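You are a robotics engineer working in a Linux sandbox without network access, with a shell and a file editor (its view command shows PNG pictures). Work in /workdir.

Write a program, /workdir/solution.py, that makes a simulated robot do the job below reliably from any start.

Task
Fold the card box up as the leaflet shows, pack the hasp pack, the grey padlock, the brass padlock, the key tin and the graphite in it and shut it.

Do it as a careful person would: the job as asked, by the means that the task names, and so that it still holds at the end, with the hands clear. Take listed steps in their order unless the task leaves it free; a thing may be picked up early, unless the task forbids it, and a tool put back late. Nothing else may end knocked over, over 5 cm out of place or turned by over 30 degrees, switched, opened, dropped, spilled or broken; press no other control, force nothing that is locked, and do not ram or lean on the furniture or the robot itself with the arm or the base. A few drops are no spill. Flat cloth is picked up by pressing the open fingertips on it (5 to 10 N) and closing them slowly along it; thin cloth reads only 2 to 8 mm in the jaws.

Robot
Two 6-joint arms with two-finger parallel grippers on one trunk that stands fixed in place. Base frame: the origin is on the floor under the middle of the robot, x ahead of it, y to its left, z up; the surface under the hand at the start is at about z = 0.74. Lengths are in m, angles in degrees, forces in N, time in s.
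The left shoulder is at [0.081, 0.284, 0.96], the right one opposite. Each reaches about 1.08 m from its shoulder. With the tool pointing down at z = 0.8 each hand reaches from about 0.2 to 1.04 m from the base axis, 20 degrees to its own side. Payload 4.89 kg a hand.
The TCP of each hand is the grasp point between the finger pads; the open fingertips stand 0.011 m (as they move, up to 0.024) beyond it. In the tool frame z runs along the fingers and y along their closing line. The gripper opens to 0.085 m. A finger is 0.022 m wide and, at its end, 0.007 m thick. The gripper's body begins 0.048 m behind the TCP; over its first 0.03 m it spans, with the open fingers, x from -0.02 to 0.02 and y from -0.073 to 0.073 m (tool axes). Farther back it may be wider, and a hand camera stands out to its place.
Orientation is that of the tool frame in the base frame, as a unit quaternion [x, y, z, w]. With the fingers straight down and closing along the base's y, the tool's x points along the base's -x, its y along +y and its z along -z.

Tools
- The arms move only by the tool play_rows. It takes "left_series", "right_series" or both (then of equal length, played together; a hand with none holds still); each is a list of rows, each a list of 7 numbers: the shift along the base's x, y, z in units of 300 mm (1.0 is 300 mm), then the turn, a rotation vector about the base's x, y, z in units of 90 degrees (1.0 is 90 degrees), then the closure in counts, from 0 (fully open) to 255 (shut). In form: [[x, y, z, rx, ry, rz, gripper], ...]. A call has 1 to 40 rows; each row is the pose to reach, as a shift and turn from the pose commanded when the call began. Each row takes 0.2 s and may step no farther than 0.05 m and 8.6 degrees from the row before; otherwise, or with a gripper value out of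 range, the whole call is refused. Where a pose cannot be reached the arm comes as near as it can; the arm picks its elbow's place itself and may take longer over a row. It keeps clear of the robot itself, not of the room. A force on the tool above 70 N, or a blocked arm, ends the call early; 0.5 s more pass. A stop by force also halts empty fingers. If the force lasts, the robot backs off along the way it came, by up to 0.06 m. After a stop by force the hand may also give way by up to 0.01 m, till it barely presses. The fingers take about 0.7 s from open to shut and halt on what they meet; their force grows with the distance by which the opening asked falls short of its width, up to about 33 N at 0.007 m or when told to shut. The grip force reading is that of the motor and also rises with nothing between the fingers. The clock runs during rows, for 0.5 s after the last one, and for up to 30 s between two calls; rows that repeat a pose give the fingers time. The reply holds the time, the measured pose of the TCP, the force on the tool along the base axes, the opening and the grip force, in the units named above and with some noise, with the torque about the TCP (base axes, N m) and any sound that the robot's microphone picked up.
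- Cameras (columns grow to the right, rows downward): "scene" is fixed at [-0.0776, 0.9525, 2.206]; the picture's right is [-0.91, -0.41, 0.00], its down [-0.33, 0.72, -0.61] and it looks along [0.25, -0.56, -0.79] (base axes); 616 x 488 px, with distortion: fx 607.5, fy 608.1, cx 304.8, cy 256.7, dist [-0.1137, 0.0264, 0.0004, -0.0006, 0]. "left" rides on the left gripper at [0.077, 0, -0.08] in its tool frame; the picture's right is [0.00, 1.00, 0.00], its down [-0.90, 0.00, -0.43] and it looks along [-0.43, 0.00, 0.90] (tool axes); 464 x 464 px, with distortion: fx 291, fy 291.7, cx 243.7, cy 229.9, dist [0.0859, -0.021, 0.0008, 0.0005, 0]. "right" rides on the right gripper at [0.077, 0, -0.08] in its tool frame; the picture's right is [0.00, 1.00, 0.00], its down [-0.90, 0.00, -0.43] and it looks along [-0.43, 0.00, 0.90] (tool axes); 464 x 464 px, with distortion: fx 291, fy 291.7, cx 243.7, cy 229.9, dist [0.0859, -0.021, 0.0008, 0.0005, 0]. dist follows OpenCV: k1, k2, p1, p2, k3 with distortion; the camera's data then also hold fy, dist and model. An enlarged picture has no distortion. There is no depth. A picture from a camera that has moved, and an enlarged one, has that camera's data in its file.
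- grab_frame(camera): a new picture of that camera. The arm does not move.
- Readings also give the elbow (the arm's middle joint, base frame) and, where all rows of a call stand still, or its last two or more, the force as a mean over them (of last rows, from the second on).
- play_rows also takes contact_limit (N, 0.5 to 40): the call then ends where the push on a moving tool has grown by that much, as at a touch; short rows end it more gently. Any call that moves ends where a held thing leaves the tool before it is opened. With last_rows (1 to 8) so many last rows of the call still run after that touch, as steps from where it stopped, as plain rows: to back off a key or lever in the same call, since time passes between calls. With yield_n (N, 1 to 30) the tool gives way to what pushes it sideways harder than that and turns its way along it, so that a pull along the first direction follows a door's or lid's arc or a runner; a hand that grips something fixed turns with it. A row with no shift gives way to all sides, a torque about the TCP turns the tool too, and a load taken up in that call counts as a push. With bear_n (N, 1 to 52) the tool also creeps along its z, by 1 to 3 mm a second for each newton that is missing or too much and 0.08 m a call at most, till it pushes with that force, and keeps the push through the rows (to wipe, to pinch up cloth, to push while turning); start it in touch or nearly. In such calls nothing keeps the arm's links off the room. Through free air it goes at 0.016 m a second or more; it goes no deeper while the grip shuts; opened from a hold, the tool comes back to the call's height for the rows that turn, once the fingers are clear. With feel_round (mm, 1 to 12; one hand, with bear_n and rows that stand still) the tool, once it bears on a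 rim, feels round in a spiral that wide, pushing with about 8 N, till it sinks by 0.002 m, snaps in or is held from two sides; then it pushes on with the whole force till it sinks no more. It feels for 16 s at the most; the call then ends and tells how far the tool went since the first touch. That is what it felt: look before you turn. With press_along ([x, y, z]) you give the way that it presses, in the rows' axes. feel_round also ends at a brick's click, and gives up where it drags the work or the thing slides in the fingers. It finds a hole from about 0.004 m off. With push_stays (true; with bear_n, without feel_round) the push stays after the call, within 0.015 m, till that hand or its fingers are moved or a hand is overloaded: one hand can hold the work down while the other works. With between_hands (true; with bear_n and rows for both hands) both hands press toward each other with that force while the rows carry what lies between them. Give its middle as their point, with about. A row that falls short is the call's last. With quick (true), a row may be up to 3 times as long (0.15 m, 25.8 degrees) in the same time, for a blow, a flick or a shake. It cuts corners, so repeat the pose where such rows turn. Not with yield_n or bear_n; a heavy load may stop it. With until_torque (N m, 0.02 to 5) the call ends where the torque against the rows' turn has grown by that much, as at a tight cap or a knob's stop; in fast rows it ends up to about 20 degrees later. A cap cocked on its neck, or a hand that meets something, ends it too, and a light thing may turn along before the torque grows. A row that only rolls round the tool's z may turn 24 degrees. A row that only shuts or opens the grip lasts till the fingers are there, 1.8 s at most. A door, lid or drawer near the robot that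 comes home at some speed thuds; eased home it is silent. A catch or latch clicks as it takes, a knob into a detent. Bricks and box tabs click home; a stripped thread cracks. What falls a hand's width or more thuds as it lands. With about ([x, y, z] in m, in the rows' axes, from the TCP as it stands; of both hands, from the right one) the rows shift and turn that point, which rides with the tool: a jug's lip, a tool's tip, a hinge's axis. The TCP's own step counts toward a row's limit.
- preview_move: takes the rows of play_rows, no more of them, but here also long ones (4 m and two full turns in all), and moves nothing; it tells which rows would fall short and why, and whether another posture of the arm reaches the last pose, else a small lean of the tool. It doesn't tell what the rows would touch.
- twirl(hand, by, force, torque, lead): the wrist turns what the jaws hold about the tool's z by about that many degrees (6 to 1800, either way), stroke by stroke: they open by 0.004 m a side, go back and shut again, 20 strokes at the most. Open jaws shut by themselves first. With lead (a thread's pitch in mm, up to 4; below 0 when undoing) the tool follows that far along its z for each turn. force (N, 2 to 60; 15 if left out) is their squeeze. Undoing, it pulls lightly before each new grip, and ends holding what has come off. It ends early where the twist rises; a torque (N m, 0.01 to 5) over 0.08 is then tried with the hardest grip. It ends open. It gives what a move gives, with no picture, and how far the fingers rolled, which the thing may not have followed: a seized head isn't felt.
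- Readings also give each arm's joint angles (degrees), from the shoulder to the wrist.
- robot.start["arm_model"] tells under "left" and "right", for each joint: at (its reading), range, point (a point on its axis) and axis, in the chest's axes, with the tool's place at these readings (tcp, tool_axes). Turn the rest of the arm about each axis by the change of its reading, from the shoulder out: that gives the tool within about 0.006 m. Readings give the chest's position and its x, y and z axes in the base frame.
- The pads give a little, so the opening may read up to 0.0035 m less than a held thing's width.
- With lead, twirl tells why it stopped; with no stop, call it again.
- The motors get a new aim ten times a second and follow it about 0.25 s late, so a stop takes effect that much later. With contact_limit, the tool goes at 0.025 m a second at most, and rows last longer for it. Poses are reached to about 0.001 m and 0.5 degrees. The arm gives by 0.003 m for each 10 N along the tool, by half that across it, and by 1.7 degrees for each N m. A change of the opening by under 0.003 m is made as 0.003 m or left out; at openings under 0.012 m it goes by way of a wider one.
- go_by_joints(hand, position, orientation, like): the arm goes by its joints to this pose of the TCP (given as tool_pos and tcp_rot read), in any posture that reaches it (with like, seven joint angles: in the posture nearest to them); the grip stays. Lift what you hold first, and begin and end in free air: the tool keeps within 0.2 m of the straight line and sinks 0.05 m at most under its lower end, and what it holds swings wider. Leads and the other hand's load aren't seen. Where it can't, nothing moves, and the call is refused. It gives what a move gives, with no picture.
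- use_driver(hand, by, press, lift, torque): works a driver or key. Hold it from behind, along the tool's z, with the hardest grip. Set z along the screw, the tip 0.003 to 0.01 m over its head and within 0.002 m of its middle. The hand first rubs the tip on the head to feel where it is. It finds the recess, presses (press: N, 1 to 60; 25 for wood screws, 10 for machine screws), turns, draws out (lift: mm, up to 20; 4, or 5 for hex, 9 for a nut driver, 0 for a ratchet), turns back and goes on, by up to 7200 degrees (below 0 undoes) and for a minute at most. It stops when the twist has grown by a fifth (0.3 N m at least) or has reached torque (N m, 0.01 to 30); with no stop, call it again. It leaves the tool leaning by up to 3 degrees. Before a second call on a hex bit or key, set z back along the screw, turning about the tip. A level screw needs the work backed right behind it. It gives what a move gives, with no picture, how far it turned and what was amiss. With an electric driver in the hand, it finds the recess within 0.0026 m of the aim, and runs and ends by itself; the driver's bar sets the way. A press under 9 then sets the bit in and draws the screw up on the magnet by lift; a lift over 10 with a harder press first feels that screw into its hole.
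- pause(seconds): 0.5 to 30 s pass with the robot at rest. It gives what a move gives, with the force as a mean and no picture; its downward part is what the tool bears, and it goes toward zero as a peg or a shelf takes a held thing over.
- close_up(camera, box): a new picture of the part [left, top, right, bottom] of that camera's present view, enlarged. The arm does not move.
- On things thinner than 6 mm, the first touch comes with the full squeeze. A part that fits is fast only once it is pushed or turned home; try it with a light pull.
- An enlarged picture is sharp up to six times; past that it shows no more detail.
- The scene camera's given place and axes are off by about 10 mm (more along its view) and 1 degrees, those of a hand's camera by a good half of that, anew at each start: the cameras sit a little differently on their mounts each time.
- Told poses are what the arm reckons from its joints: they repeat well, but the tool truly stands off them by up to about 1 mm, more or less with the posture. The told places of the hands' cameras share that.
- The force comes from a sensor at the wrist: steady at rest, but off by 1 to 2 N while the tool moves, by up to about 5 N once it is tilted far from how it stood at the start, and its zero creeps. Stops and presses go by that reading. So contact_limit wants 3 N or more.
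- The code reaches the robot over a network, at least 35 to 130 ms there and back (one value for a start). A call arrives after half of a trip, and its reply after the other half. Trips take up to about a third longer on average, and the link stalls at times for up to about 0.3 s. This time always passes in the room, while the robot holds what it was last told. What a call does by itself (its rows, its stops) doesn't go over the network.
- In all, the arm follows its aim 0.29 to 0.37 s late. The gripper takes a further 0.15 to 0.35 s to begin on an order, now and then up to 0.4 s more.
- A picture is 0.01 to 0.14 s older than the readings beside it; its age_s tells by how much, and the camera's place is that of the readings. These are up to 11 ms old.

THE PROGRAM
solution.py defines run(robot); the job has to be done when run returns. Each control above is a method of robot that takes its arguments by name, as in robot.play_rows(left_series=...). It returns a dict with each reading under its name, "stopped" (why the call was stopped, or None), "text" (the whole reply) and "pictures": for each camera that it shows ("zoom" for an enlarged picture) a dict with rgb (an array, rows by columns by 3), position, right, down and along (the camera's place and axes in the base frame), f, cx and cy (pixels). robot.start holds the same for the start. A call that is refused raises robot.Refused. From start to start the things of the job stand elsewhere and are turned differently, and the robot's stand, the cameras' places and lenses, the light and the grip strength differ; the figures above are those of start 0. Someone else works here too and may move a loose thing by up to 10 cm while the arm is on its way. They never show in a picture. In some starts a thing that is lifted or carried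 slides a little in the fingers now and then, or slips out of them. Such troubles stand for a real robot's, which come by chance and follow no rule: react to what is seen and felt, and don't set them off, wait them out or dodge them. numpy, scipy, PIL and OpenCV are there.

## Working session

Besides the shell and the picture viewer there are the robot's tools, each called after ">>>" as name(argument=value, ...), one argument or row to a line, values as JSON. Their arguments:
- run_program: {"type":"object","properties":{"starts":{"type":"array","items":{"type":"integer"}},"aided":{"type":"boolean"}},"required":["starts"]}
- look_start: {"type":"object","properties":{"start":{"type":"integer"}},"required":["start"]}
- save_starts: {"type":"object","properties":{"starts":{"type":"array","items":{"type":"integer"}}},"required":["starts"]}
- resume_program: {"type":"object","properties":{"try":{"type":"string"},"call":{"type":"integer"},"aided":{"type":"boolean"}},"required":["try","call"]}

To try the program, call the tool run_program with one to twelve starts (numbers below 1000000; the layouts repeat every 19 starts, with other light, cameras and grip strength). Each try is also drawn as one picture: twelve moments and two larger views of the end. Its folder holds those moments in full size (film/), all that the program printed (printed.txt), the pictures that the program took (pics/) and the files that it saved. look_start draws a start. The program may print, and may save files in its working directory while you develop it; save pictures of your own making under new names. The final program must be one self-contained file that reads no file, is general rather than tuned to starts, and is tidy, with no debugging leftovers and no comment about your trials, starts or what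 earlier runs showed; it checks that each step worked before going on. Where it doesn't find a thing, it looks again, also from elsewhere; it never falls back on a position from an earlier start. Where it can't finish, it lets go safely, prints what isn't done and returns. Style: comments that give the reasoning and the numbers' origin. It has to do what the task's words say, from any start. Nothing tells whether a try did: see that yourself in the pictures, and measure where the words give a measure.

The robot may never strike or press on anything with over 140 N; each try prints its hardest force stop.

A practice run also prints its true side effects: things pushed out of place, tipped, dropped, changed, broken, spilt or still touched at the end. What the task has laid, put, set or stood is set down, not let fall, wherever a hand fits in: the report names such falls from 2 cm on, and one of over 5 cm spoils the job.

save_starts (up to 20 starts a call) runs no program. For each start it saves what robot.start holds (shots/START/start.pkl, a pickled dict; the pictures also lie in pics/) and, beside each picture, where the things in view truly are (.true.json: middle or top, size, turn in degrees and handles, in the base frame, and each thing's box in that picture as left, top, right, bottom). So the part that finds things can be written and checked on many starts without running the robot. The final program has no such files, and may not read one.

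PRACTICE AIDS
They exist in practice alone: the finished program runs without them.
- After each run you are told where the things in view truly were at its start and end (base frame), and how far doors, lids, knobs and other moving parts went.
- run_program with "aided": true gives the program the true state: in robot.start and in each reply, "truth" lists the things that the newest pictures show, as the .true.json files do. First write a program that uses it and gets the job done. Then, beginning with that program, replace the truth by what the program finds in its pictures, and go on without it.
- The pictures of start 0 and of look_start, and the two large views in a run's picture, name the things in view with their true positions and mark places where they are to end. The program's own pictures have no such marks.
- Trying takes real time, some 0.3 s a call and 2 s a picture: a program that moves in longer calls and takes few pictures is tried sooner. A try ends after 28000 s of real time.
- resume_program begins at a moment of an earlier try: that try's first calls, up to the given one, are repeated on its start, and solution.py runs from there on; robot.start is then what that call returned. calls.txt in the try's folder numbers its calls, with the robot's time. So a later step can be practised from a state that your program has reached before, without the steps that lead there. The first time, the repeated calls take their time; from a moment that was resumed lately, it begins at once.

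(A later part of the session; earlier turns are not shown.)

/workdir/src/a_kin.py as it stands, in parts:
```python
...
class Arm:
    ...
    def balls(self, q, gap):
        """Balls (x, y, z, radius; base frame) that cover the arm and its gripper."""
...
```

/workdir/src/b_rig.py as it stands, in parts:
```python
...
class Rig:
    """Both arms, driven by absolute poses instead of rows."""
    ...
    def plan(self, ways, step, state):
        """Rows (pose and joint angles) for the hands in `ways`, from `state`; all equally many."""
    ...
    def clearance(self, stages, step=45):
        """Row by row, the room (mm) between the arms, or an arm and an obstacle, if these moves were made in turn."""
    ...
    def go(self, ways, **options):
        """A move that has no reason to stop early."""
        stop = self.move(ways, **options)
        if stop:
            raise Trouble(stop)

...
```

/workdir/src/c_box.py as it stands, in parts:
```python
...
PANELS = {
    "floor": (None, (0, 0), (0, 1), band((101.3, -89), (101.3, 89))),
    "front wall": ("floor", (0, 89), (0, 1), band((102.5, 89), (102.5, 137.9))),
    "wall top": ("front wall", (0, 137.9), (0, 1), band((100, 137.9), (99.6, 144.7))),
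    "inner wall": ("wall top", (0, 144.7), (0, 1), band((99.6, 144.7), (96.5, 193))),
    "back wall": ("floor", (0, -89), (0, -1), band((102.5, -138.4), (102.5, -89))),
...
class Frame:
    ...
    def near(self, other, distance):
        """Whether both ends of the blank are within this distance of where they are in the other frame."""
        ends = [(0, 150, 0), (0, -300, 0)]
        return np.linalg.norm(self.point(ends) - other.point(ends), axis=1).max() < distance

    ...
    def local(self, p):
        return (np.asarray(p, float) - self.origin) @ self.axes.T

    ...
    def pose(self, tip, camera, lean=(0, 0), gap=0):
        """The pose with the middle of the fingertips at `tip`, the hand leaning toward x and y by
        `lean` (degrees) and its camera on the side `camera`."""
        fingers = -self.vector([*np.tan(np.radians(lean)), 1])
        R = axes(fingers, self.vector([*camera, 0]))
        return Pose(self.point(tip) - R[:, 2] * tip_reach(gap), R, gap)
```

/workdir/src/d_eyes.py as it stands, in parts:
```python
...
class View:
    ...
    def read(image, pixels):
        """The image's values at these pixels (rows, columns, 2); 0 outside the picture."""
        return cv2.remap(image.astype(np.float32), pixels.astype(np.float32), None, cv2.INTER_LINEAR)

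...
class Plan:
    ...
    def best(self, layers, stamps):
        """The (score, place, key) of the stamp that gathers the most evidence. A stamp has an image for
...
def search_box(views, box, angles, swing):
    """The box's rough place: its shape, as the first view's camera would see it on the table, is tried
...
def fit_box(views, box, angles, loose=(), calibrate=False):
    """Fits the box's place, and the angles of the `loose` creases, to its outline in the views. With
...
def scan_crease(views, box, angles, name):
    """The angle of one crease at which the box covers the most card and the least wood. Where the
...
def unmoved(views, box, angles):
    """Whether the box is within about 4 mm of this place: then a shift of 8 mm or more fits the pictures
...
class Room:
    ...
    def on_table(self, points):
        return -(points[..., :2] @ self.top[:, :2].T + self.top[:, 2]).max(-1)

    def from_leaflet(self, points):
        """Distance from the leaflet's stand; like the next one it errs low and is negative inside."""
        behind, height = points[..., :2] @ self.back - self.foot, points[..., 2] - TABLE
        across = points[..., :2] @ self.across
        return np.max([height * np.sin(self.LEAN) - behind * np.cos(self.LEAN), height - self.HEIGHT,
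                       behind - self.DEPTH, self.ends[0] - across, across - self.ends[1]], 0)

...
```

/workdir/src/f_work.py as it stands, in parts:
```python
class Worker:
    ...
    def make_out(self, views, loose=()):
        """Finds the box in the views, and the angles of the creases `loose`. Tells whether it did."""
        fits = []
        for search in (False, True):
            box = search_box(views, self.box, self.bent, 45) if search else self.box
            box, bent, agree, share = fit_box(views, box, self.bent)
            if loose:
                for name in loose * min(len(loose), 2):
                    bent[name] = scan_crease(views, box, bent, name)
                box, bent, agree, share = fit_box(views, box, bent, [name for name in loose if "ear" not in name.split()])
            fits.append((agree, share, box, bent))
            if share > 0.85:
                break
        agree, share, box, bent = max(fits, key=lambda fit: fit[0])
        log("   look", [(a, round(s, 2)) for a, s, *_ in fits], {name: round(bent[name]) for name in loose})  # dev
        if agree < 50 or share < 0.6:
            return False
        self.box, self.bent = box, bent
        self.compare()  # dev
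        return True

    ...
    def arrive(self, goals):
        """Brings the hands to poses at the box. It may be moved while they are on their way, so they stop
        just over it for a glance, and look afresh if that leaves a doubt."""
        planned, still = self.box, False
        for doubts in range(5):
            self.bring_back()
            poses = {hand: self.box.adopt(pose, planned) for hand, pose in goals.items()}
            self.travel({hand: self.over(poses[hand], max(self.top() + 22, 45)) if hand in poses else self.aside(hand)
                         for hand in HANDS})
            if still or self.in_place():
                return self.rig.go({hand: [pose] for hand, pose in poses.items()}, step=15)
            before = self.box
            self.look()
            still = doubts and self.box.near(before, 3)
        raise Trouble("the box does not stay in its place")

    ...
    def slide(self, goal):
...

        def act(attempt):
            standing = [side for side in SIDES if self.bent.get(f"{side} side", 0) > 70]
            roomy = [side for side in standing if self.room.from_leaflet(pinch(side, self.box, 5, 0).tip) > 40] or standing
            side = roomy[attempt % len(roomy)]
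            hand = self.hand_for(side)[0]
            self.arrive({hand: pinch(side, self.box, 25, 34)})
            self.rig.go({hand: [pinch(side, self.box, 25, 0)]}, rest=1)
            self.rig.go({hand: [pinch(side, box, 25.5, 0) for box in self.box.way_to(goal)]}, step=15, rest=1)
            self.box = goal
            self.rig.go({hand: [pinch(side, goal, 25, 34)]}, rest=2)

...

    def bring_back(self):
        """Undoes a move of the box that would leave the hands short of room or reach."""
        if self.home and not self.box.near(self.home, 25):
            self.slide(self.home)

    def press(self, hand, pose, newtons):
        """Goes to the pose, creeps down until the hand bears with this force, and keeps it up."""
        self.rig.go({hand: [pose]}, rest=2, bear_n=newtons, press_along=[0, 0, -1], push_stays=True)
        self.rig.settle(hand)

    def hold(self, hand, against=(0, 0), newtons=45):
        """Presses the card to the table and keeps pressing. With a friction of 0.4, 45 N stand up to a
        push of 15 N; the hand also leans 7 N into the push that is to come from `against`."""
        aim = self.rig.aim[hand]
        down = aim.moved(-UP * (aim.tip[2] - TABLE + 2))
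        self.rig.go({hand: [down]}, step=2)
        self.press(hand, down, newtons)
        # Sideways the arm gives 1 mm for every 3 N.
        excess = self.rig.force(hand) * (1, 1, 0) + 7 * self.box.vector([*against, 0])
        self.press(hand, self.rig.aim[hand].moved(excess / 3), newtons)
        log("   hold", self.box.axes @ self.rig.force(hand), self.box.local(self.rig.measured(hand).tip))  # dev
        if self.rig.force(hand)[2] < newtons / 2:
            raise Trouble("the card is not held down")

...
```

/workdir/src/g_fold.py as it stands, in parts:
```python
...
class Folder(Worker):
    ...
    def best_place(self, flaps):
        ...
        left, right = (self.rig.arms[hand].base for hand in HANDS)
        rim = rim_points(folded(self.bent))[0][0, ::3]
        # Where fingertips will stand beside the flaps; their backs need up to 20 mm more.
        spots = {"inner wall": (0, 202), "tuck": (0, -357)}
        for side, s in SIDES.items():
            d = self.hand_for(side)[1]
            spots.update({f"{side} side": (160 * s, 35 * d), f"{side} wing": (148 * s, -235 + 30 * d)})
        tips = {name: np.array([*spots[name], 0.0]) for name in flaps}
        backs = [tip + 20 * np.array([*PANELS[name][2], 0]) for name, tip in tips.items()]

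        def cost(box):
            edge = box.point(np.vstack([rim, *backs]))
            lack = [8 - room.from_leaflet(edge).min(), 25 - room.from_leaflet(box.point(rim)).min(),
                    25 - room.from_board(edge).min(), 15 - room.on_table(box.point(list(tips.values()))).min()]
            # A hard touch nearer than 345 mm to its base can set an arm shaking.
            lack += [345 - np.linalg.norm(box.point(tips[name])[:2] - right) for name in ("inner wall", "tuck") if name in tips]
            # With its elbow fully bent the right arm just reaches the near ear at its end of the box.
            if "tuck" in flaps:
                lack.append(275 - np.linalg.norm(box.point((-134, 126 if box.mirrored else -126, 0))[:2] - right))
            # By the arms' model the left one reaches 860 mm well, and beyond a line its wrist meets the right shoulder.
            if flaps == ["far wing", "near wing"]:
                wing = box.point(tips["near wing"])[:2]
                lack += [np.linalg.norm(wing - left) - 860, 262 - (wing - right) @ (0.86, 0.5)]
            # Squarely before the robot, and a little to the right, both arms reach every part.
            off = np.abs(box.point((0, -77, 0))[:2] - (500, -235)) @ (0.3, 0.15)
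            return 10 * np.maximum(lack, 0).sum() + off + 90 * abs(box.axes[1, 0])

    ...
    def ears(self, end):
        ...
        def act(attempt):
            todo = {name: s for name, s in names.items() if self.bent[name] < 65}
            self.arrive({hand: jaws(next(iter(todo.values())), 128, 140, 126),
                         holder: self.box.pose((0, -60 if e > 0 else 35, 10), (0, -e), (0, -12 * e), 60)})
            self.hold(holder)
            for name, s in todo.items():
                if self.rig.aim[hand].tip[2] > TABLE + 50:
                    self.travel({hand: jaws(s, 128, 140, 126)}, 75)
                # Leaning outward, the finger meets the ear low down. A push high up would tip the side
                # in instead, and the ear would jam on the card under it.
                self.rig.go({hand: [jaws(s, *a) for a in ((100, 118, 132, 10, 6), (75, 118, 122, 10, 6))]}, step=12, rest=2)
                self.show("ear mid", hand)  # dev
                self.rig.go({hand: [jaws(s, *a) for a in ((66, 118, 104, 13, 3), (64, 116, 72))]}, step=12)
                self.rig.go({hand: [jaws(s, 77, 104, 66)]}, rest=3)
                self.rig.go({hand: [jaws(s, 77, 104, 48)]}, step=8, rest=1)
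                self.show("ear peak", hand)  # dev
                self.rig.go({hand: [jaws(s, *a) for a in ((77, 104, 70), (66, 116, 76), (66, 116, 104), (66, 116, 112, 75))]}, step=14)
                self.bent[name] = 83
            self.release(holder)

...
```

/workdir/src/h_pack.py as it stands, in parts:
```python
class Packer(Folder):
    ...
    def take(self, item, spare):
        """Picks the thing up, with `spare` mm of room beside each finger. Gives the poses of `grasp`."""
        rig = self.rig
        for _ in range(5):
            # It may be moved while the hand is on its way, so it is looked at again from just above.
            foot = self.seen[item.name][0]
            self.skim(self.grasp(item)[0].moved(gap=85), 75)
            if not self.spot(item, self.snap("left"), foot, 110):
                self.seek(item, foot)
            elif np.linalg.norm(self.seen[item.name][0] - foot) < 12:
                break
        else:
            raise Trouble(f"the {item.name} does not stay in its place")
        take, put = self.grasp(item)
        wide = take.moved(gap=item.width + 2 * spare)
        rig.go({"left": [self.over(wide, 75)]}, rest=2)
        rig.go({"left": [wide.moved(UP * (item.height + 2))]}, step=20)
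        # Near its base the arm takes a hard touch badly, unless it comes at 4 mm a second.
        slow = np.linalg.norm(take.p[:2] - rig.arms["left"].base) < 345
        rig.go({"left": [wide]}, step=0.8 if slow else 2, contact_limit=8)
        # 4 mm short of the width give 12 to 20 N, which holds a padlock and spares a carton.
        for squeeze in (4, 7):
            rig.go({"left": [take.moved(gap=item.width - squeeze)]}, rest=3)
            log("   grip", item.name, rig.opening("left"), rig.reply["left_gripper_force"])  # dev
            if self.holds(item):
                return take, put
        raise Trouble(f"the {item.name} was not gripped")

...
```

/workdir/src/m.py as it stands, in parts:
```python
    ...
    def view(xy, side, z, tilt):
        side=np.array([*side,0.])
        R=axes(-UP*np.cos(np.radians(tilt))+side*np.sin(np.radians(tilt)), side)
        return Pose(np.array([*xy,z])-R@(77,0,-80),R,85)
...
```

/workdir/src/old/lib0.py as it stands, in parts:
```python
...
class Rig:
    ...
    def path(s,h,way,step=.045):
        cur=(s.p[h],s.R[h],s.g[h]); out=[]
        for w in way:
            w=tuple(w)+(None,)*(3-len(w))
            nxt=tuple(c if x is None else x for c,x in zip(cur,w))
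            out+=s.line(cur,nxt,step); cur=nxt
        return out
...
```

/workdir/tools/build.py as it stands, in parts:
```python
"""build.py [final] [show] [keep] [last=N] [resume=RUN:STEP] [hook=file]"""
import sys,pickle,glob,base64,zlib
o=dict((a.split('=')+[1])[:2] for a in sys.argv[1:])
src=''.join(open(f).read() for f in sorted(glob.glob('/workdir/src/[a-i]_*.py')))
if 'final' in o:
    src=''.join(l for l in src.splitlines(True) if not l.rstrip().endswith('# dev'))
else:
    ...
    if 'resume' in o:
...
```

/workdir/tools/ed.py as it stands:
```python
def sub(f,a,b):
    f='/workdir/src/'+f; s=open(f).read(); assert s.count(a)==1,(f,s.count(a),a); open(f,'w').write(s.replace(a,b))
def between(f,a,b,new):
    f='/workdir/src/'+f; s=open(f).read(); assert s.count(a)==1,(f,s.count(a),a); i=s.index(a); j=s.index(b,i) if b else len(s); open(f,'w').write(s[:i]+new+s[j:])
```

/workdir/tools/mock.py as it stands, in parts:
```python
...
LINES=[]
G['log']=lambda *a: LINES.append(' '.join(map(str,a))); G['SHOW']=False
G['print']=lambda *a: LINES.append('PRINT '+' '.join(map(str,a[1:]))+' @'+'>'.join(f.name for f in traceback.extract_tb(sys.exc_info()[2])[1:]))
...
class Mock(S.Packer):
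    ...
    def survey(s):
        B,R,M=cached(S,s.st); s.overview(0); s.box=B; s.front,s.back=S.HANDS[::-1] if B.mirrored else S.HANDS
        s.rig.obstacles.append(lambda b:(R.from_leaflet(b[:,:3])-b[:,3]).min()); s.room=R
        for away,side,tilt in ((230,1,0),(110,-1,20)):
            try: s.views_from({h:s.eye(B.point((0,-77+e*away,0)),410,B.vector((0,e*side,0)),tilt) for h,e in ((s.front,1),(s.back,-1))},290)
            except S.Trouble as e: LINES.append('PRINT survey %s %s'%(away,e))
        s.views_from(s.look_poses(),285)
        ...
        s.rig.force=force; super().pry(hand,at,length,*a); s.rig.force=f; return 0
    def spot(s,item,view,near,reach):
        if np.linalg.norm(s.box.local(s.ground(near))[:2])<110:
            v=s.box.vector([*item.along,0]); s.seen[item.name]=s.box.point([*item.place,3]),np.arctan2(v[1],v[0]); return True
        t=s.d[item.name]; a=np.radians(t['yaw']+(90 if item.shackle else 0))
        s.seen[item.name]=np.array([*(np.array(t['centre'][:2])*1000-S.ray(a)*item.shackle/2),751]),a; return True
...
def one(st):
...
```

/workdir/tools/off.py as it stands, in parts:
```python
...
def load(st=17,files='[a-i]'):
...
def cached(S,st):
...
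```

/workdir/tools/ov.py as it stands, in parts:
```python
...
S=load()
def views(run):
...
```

```bash
cd /workdir; cat > /tmp/t4.py <<'E'
import sys; sys.path.insert(0,'/workdir/tools')
from ov import *
for run,cases in (('044_start17',((223,'far wing'),(255,'near wing'))),('044_start9',((231,'far wing'),(263,'near wing')))):
    k,get=views(run)
    for n,name in cases:
        V=[get(c,85) for c in (n-1,n)]; B,bent=V[0][1:3]; t={**V[0][3],**V[1][3]}; V=[v[0] for v in V]
        nxt=[c for c in k if c>n][:2]; G=[get(c,0 if 'wing' in name and name[0]=='f' else 36)[0] for c in nxt]
        for extra in ([],['back wall'],['back wall','lid']):
            b,be,ag,sh=S.fit_box(V,B,bent,extra)
            be[name]=S.scan_crease(V,b,be,name)
            b,be,ag,sh=S.fit_box(V,b,be,[name]+extra)
            print(run,n,extra,ag,round(sh,2),{x:round(be[x],1) for x in [name]+extra},B.local(b.origin)[:2],S.unmoved(G,b,be))
        print({x[9:]:y['now'] for x,y in t.items() if 'now' in y and ('lid' in x or 'back w' in x)})
E
python3 /tmp/t4.py
```

```text
   glance -7044.0 [  4587. -10165. -38620.]
044_start17 223 [] 221 0.87 {'far wing': np.float64(90.7)} [0.6 0.3] False
   glance -8384.0 [ -3392. -22437. -49128.]
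044_start17 223 ['back wall'] 250 0.98 {'far wing': np.float64(94.6), 'back wall': np.float64(5.6)} [0.6 0.5] True
   glance -8296.0 [ -3211. -22082. -48833.]
044_start17 223 ['back wall', 'lid'] 249 0.98 {'far wing': np.float64(94.1), 'back wall': np.float64(3.6), 'lid': np.float64(2.7)} [0.6 0.3] True
{'left lid wing': 93.8, 'lid flap': 62.9, 'lid': -0.8}
   glance -10267.0 [   895. -17986. -37617.]
044_start17 255 [] 233 0.93 {'near wing': np.float64(92.1)} [ 0.6 -0.1] True
   glance -10324.0 [  -655. -19542. -39170.]
044_start17 255 ['back wall'] 239 0.95 {'near wing': np.float64(93.6), 'back wall': np.float64(3.1)} [ 0.6 -0. ] True
   glance -10505.0 [ -3392. -21497. -41335.]
044_start17 255 ['back wall', 'lid'] 240 0.96 {'near wing': np.float64(94.3), 'back wall': np.float64(1.1), 'lid': np.float64(3.6)} [ 0.6 -0.3] True
{'left lid wing': 93.8, 'lid flap': 62.9, 'lid': -1.2}
   glance -5855.0 [  3524.  -7392. -32669.]
044_start9 231 [] 238 0.92 {'far wing': np.float64(88.9)} [0.9 0.7] False
   glance -8675.0 [ -2514. -19937. -42676.]
044_start9 231 ['back wall'] 251 0.96 {'far wing': np.float64(95.6), 'back wall': np.float64(4.6)} [0.7 1. ] True
   glance -8485.0 [ -2590. -20026. -42746.]
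044_start9 231 ['back wall', 'lid'] 246 0.95 {'far wing': np.float64(95.0), 'back wall': np.float64(2.8), 'lid': np.float64(2.4)} [0.7 0.8] True
{'left lid wing': 94.6, 'lid flap': 63.5, 'lid': -0.8}
   glance -7520.0 [  2243. -13735. -31738.]
044_start9 263 [] 241 0.94 {'near wing': np.float64(94.8)} [ 0.3 -0.4] False
   glance -7510.0 [  3273. -11227. -28926.]
044_start9 263 ['back wall'] 236 0.93 {'near wing': np.float64(92.6), 'back wall': np.float64(-0.0)} [ 0.3 -0.5] False
   glance -7460.0 [  3485. -11848. -29705.]
044_start9 263 ['back wall', 'lid'] 238 0.92 {'near wing': np.float64(92.9), 'back wall': np.float64(-1.7), 'lid': np.float64(2.7)} [ 0.2 -0.7] False
{'left lid wing': 94.6, 'lid flap': 63.5, 'lid': -1.2}
```

```bash
cd /workdir; cat > /tmp/e.py <<'E'
import sys; sys.path.insert(0,'/workdir/tools')
from ed import *
between('f_work.py','''        fits = []
        for search in''','''            fits.append(''','''        # A back wall that has once been folded lifts the lid a little. The outline cannot tell an ear's angle.
        restless = ["back wall"] * ("back wall" in self.bent)
        fitted = list(dict.fromkeys(name for name in (*loose, *restless) if not name.endswith("ear")))
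        fits = []
        for search in (False, True):
            box = search_box(views, self.box, self.bent, 45) if search else self.box
            box, bent, agree, share = fit_box(views, box, self.bent, restless)
            if loose:
                for name in loose * min(len(loose), 2):
                    bent[name] = scan_crease(views, box, bent, name)
                box, bent, agree, share = fit_box(views, box, bent, fitted)
''')
sub('f_work.py','{name: round(bent[name]) for name in loose})','{name: round(bent[name]) for name in (*loose, *restless)})')
E
python3 /tmp/e.py
python3 - <<'E'
f='/workdir/tools/mock.py'; s=open(f).read()
s=s.replace("for away,side,tilt in ((230,1,0),(110,-1,20)):","for away,hh,side,tilt in ((230,410,1,0),(110,410,-1,20),(170,200,-1,20)):").replace("e*away,0)),410,","e*away,0)),hh,")
s=s.replace("def spot(s,item,view,near,reach):","def spot(s,item,view,near,reach,least=0):").replace("G['SHOW']=False","G['SHOW']=False; G['lid_angle']=lambda *a:92")
open(f,'w').write(s)
E
OMP_NUM_THREADS=1 python3 tools/mock.py
```

```text
0 clock 611 calls 251 pics 84 cpu 5 minR {'left': 475, 'right': 300}
1 clock 605 calls 253 pics 84 cpu 5 minR {'left': 589, 'right': 338} 
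  fold the wings in: room 5
3 clock 596 calls 244 pics 80 cpu 5 minR {'left': 563, 'right': 360}
2 clock 601 calls 246 pics 80 cpu 5 minR {'left': 580, 'right': 353}
5 clock 611 calls 253 pics 84 cpu 5 minR {'left': 632, 'right': 406}
4 clock 612 calls 254 pics 84 cpu 5 minR {'left': 589, 'right': 338}
7 clock 599 calls 247 pics 80 cpu 5 minR {'left': 563, 'right': 360}
6 clock 603 calls 251 pics 84 cpu 5 minR {'left': 639, 'right': 337}
8 clock 601 calls 251 pics 84 cpu 5 minR {'left': 624, 'right': 362}
9 clock 615 calls 254 pics 84 cpu 5 minR {'left': 571, 'right': 338}
10 clock 607 calls 252 pics 84 cpu 5 minR {'left': 582, 'right': 304}
11 clock 616 calls 253 pics 84 cpu 5 minR {'left': 560, 'right': 325}
12 clock 610 calls 253 pics 84 cpu 5 minR {'left': 596, 'right': 348}
13 clock 597 calls 246 pics 80 cpu 5 minR {'left': 579, 'right': 353}
14 clock 604 calls 246 pics 80 cpu 5 minR {'left': 523, 'right': 326} 
  fold the front ears in: room 2 
  fold the back ears in: room 5 
  fold the wings in: room 5
15 clock 609 calls 253 pics 84 cpu 5 minR {'left': 607, 'right': 367}
16 clock 603 calls 252 pics 84 cpu 5 minR {'left': 582, 'right': 304}
17 clock 609 calls 253 pics 84 cpu 5 minR {'left': 596, 'right': 347}
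18 clock 600 calls 250 pics 84 cpu 5 minR {'left': 638, 'right': 359}
```

```bash
cd /workdir; cat > /tmp/t5.py <<'E'
import sys; sys.path.insert(0,'/workdir/tools')
sys.argv=sys.argv[:1]+['v']+sys.argv[1:]
from mock import *
mv=S.Rig.move
def move(self,ways,step=45,**o):
    ob=self.obstacles; r=min(self.clearance([ways],step)); self.obstacles=[]; ra=min(self.clearance([ways],step)); self.obstacles=ob
    if r<14:
        j=[f for f in traceback.extract_stack() if f.filename=='s']; print('  room %.0f'%r,'arms' if ra==r else 'leaflet',list(ways),'>'.join(f.name for f in j[1:]),[np.round(w[-1].tip) for w in ways.values()])
    return mv(self,ways,step,**o)
S.Rig.move=move
for st in map(int,sys.argv[2:]): one(st)
E
OMP_NUM_THREADS=1 python3 /tmp/t5.py 14 1 | cut -c1-220
```

```text
  room 2 leaflet ['right', 'left'] ears>repeat>act>arrive>go [array([ 620., -426.,  756.]), array([ 462., -261.,  750.])]
  room 5 leaflet ['right'] ears>repeat>act>go [array([ 583., -427.,  750.])]
  room 8 arms ['left'] repeat>act>lock>travel>go [array([ 541., -395.,  806.])]
  room 6 arms ['left'] repeat>act>lock>go [array([ 541., -395.,  786.])]
  room 6 arms ['right'] repeat>act>lock>go [array([ 437., -410.,  756.])]
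  room 6 arms ['left'] repeat>act>lock>press>go [array([ 541., -395.,  786.])]
  room 6 arms ['right'] repeat>act>lock>go [array([ 437., -410.,  756.])]
  room 6 arms ['right'] repeat>act>lock>go [array([ 437., -410.,  757.])]
  room 8 arms ['right'] repeat>act>lock>go [array([ 437., -410.,  830.])]
  room 5 arms ['left'] ears>repeat>act>go [array([ 374., -285.,  756.])]
  room 12 leaflet ['right', 'left'] fold>repeat>act>arrive>go [array([587., -96., 750.]), array([406., -41., 750.])]
  room 8 leaflet ['right'] fold>repeat>act>pry>go [array([587., -96., 743.])]
  room 6 leaflet ['right'] fold>repeat>act>pry>go [array([587., -96., 738.])]
  room 10 leaflet ['right'] fold>repeat>act>pry>go [array([576., -98., 738.])]
  room 5 leaflet ['right'] fold>repeat>act>pry>go [array([594., -96., 748.])]
  room 10 leaflet ['right'] fold>repeat>act>crease>go [array([ 516., -107.,  751.])]
14 clock 604 calls 246 pics 80 cpu 9 minR {'left': 523, 'right': 326} 
   goal [ 470. -320.  740.] -82 move [  45.5 -109.1    0. ] cost 733 26 
  fold the front ears in: room 2 
  fold the back ears in: room 5 
   [297s #124] raised 88 FL [0. 0. 0.] FR [ 0.  0. 45.]  
  fold the wings in: room 5 
   goal [ 470. -320.  740.] -82 move [0. 0. 0.] cost 26 26 
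   [412s #166] raised 88 FL [0. 0. 0.] FR [ 0.  0. 45.] 
  room 8 arms ['right'] repeat>act>lock>travel>go [array([ 550., -116.,  806.])]
  room 6 arms ['right'] repeat>act>lock>go [array([ 550., -116.,  786.])]
  room 6 arms ['left'] repeat>act>lock>go [array([ 445., -115.,  756.])]
  room 6 arms ['right'] repeat>act>lock>press>go [array([ 550., -116.,  786.])]
  room 6 arms ['left'] repeat>act>lock>go [array([ 445., -115.,  756.])]
  room 6 arms ['left'] repeat>act>lock>go [array([ 445., -115.,  757.])]
  room 8 arms ['left'] repeat>act>lock>go [array([ 445., -115.,  830.])]
  room 12 leaflet ['right', 'left'] fold>repeat>act>arrive>go [array([ 647., -405.,  750.]), array([ 475., -319.,  750.])]
  room 9 leaflet ['right'] fold>repeat>act>pry>go [array([ 647., -405.,  743.])]
  room 7 leaflet ['right'] fold>repeat>act>pry>go [array([ 647., -405.,  738.])]
  room 10 leaflet ['right'] fold>repeat>act>pry>go [array([ 636., -405.,  738.])]
  room 5 leaflet ['right'] fold>repeat>act>pry>go [array([ 654., -405.,  748.])]
  room 11 leaflet ['right'] fold>repeat>act>crease>go [array([ 575., -405.,  751.])]
1 clock 605 calls 253 pics 84 cpu 9 minR {'left': 589, 'right': 338} 
   goal [ 490. -200.  740.] 90 move [33.2 26.6  0. ] cost 208 9 
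  fold the wings in: room 5 
   goal [ 500. -140.  740.] 90 move [10. 60.  0.] cost 248 3
```

```bash
cd /workdir; cat > /tmp/e.py <<'E'
import sys; sys.path.insert(0,'/workdir/tools')
from ed import *
between('g_fold.py','''        backs = [tip + 20''','''        def cost(box):''','''        backs = [tip + 20 * np.array([*PANELS[name][2], 0]) for name, tip in tips.items()]
        if "tuck" in flaps:
            backs += [np.array([x, y, 0]) for x in (-160, 160) for y in (-126, 126)]      # beside the ears

''')
sub('g_fold.py','lack = [8 - room.from_leaflet(edge).min()','lack = [12 - room.from_leaflet(edge).min()')
sub('f_work.py','''    def bring_back(self):''','''    def bring_back(self, slack=25):''')
sub('f_work.py','self.box.near(self.home, 25)','self.box.near(self.home, slack)')
sub('f_work.py','''            try:
                act(attempt)
''','''            try:
                self.bring_back(7 if attempt else 25)
                act(attempt)
''')
sub('h_pack.py','''            self.bring_back()
''','')
E
python3 /tmp/e.py; OMP_NUM_THREADS=1 python3 tools/mock.py v | cut -c1-150 | grep -v raised
```

```text
0 clock 610 calls 251 pics 84 cpu 5 minR {'left': 475, 'right': 300} 
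   goal [ 410. -120.  740.] 90 move [-28.4  74.9   0. ] cost 660 37 
   goal [450. -80. 740.] 82 move [40. 40.  0.] cost 442 43
1 clock 607 calls 253 pics 84 cpu 5 minR {'left': 589, 'right': 338} 
   goal [ 490. -200.  740.] 90 move [33.2 26.6  0. ] cost 208 9 
   goal [ 490. -160.  740.] 90 move [ 0. 40.  0.] cost 248 3
3 clock 596 calls 244 pics 80 cpu 5 minR {'left': 563, 'right': 360} 
   goal [ 500. -160.  740.] 90 move [57.1 10.2  0. ] cost 675 0
2 clock 601 calls 246 pics 80 cpu 5 minR {'left': 580, 'right': 353} 
   goal [ 500. -180.  740.] 90 move [ 53.2 -69.5   0. ] cost 578 3
4 clock 612 calls 254 pics 84 cpu 6 minR {'left': 589, 'right': 338} 
   goal [ 490. -200.  740.] 90 move [29.6 65.2  0. ] cost 118 9 
   goal [ 500. -160.  740.] 90 move [10. 40.  0.] cost 251 0
5 clock 611 calls 253 pics 84 cpu 6 minR {'left': 632, 'right': 406} 
   goal [ 560. -200.  740.] 90 move [-0.  76.4  0. ] cost 833 74 
   goal [ 560. -140.  740.] 90 move [ 0. 60.  0.] cost 395 21
7 clock 599 calls 247 pics 80 cpu 5 minR {'left': 563, 'right': 360} 
   goal [ 500. -160.  740.] 90 move [45.8 41.3  0. ] cost 216 2
6 clock 603 calls 251 pics 84 cpu 6 minR {'left': 639, 'right': 337} 
   goal [ 500. -260.  740.] 90 move [34.5  4.8  0. ] cost 2292 15 
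   goal [ 500. -160.  740.] 90 move [  0. 100.   0.] cost 1066 0
8 clock 601 calls 251 pics 84 cpu 5 minR {'left': 624, 'right': 362} 
   goal [ 520. -220.  740.] 90 move [ 27.1 -56.3   0. ] cost 688 15 
   goal [ 510. -160.  740.] 90 move [-10.  60.   0.] cost 424 3
9 clock 615 calls 254 pics 84 cpu 6 minR {'left': 571, 'right': 338} 
   goal [ 490. -200.  740.] 90 move [-13.4 -47.4   0. ] cost 967 9 
   goal [ 500. -160.  740.] 90 move [10. 40.  0.] cost 248 0
10 clock 607 calls 252 pics 84 cpu 5 minR {'left': 582, 'right': 304} 
   goal [ 460. -220.  740.] 90 move [ 28.4 -18.4   0. ] cost 469 34 
   goal [ 500. -160.  740.] 78 move [40. 60.  0.] cost 731 24
11 clock 616 calls 253 pics 84 cpu 6 minR {'left': 560, 'right': 325} 
   goal [ 470. -180.  740.] 90 move [30.1 50.9  0. ] cost 1433 12 
   goal [ 500. -160.  740.] 90 move [30. 20.  0.] cost 203 0
12 clock 610 calls 253 pics 84 cpu 5 minR {'left': 588, 'right': 338} 
   goal [ 490. -200.  740.] 90 move [81.8 10.2  0. ] cost 1632 9 
   goal [ 490. -160.  740.] 90 move [ 0. 40.  0.] cost 246 3
13 clock 597 calls 246 pics 80 cpu 5 minR {'left': 579, 'right': 353} 
   goal [ 500. -180.  740.] 90 move [ 34.2 -41.3   0. ] cost 152 3
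14 clock 230 calls 98 pics 32 cpu 2 minR {'left': 661, 'right': 303} 
   goal [ 450. -360.  740.] -86 move [  25.5 -149.1    0. ] cost 773 30 
  fold the back ears in: FAIL  
  fold the back ears in: room -1 
  fold the back ears in: PRINT there is no room for the arms @act>go>move
15 clock 609 calls 253 pics 84 cpu 6 minR {'left': 607, 'right': 367} 
   goal [ 520. -200.  740.] 90 move [ 40.  -25.9   0. ] cost 411 12 
   goal [ 510. -160.  740.] 90 move [-10.  40.   0.] cost 232 3
16 clock 603 calls 252 pics 84 cpu 5 minR {'left': 582, 'right': 304} 
   goal [ 460. -220.  740.] 90 move [71.4 11.7  0. ] cost 1178 21 
   goal [ 510. -160.  740.] 78 move [50. 60.  0.] cost 717 21
17 clock 609 calls 253 pics 84 cpu 6 minR {'left': 596, 'right': 347} 
   goal [ 500. -200.  740.] 90 move [ 65.5 -31.7   0. ] cost 1198 6 
   goal [ 500. -160.  740.] 90 move [ 0. 40.  0.] cost 195 0
18 clock 600 calls 250 pics 84 cpu 5 minR {'left': 638, 'right': 359} 
   goal [ 520. -240.  740.] 90 move [  0.1 -11.7   0. ] cost 670 18 
   goal [ 510. -160.  740.] 90 move [-10.  80.   0.] cost 677 3
```

```bash
cd /workdir; cat > /tmp/t5.py <<'E'
import sys; sys.path.insert(0,'/workdir/tools')
sys.argv=sys.argv[:1]+['v']+sys.argv[1:]
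from mock import *
mv=S.Rig.move
NAMES=['upper']*8+['elbow']*3+['fore']*12+['w1']*5+['w2']*5+['w3']*3+['body']*5+['cam']*3+['cable']+(['pad']*3+['link']*4+['knuckle']*3)*2
def move(self,ways,step=45,**o):
    ob=self.obstacles; r=min(self.clearance([ways],step)); self.obstacles=[]; ra=min(self.clearance([ways],step)); self.obstacles=ob
    if r<14:
        what='leaflet'
        if ra==r:
            state=self.state(); best=(99,)
            for row in zip(*[[(h, x) for x in rows] for h, rows in self.plan(ways, step, state).items()]):
                state.update(row); a,b=(self.arms[h].balls(state[h][1],state[h][0].gap) for h in S.HANDS)
                D=np.linalg.norm(a[:,None,:3]-b[None,:,:3],axis=2)-a[:,None,3]-b[None,:,3]; i,j=np.unravel_index(D.argmin(),D.shape)
                if D.min()<best[0]: best=(D.min(),NAMES[i],np.round(a[i,:3]),NAMES[j],np.round(b[j,:3]))
            what=best[1:]
        j=[f for f in traceback.extract_stack() if f.filename=='s']
        if 'lock' not in [f.name for f in j]: print('  room %.0f'%r,what,list(ways),'>'.join(f.name for f in j[1:]),[np.round(w[-1].tip) for w in ways.values()])
    return mv(self,ways,step,**o)
S.Rig.move=move
for st in map(int,sys.argv[2:]): one(st)
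E
OMP_NUM_THREADS=1 python3 /tmp/t5.py 14 | cut -c1-260; python3 - <<'E'
import sys; sys.path.insert(0,'/workdir/tools')
from off import *
S=load(); B,R,M=cached(S,14); print(B.origin,np.degrees(B.heading),R.back,R.foot,R.ends,R.board,R.board_half,R.board_axes)
for y in range(-700,100,100): print(y,[x for x in range(100,900,5) if R.on_table(np.array([x,y,740.]))>0][:1],[x for x in range(100,900,5) if R.from_leaflet(np.array([x,y,740.]))<0][:1])
E
```

```text
  room 8 ('w2', array([ 261., -280., 1050.]), 'upper', array([ 160., -316., 1074.])) ['left'] side>fold>repeat>act>pry>go [array([ 281., -337.,  748.])]
  room -1 ('w3', array([ 356., -318.,  992.]), 'w2', array([ 343., -399., 1006.])) ['left'] ears>repeat>act>go [array([ 356., -318.,  756.])]
14 clock 230 calls 98 pics 32 cpu 4 minR {'left': 661, 'right': 303} 
   goal [ 450. -360.  740.] -86 move [  25.5 -149.1    0. ] cost 773 30 
  fold the back ears in: FAIL  
  fold the back ears in: room -1 
  fold the back ears in: PRINT there is no room for the arms @act>go>move>move
[ 424.5 -210.9  740. ] -97.44642256417308 [1.  0.1] 610.9540874759024 (np.float64(-451.6487749677287), np.float64(-29.567628201799423)) [592.5 272.4] [103.1 131.9] [[ 0.1  1. ]
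 [-1.   0.1]]
-700 [] []
-600 [245] []
-500 [245] []
-400 [240] [635]
-300 [240] [630]
-200 [240] [625]
-100 [240] [620]
0 [240] [615]
```

```bash
cd /workdir; python3 - <<'E'
import sys; sys.path.insert(0,'/workdir/tools')
from ed import *
sub('g_fold.py','(0, -e), (0, -12 * e), 60)})','(0, -e), (0, -20 * e), 60)})')
E
OMP_NUM_THREADS=1 python3 /tmp/t5.py 14 0 10 | cut -c1-260; OMP_NUM_THREADS=1 python3 tools/mock.py | grep -v "^[0-9]* clock [56].*}$"
```

```text
  room 8 ('w2', array([ 261., -280., 1050.]), 'upper', array([ 160., -316., 1074.])) ['left'] side>fold>repeat>act>pry>go [array([ 281., -337.,  748.])]
  room 13 leaflet ['right'] fold>repeat>act>pry>go [array([ 583., -145.,  738.])]
  room 11 leaflet ['right'] fold>repeat>act>pry>go [array([ 590., -145.,  748.])]
14 clock 605 calls 247 pics 80 cpu 10 minR {'left': 554, 'right': 303} 
   goal [ 450. -360.  740.] -86 move [  25.5 -149.1    0. ] cost 773 30 
   [296s #124] raised 80 FL [0. 0. 0.] FR [ 0.  0. 45.]  
   goal [ 450. -360.  740.] -86 move [0. 0. 0.] cost 30 30 
   [409s #166] raised 80 FL [0. 0. 0.] FR [ 0.  0. 45.] 
  room 13 leaflet ['right'] fold>repeat>act>pry>go [array([ 559., -363.,  743.])]
  room 11 leaflet ['right'] fold>repeat>act>pry>go [array([ 559., -363.,  738.])]
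  room 10 leaflet ['right'] fold>repeat>act>pry>go [array([ 566., -364.,  748.])]
0 clock 610 calls 251 pics 84 cpu 9 minR {'left': 475, 'right': 300} 
   goal [ 410. -120.  740.] 90 move [-28.4  74.9   0. ] cost 660 37 
   goal [450. -80. 740.] 82 move [40. 40.  0.] cost 442 43
  room 13 leaflet ['right'] side>fold>repeat>act>pry>go [array([ 620., -255.,  738.])]
  room 12 leaflet ['right'] side>fold>repeat>act>pry>go [array([ 627., -255.,  748.])]
10 clock 607 calls 252 pics 84 cpu 9 minR {'left': 582, 'right': 304} 
   goal [ 460. -220.  740.] 90 move [ 28.4 -18.4   0. ] cost 469 34 
   goal [ 500. -160.  740.] 78 move [40. 60.  0.] cost 731 24
```

```bash
cd /workdir; python3 - <<'E'
import sys; sys.path.insert(0,'/workdir/tools')
from ed import *
sub('f_work.py','''        self.rig.go({hand: [down]}, step=2)
''','''        self.rig.go({hand: [down]}, step=self.touch_step(hand, down))
''')
sub('f_work.py','''    def press(self''','''    def touch_step(self, hand, pose):
        """The mm a row at which to meet the table. Near its base an arm takes a touch badly above 4 mm a second."""
        return 0.8 if np.linalg.norm(pose.p[:2] - self.rig.arms[hand].base) < 345 else 2

    def press(self''')
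between('h_pack.py','''        # Near its base the arm takes''','''        # 4 mm short''','''        rig.go({"left": [wide]}, step=self.touch_step("left", wide), contact_limit=8)
''')
E
python3 tools/build.py
```

```text
1691 lines
```

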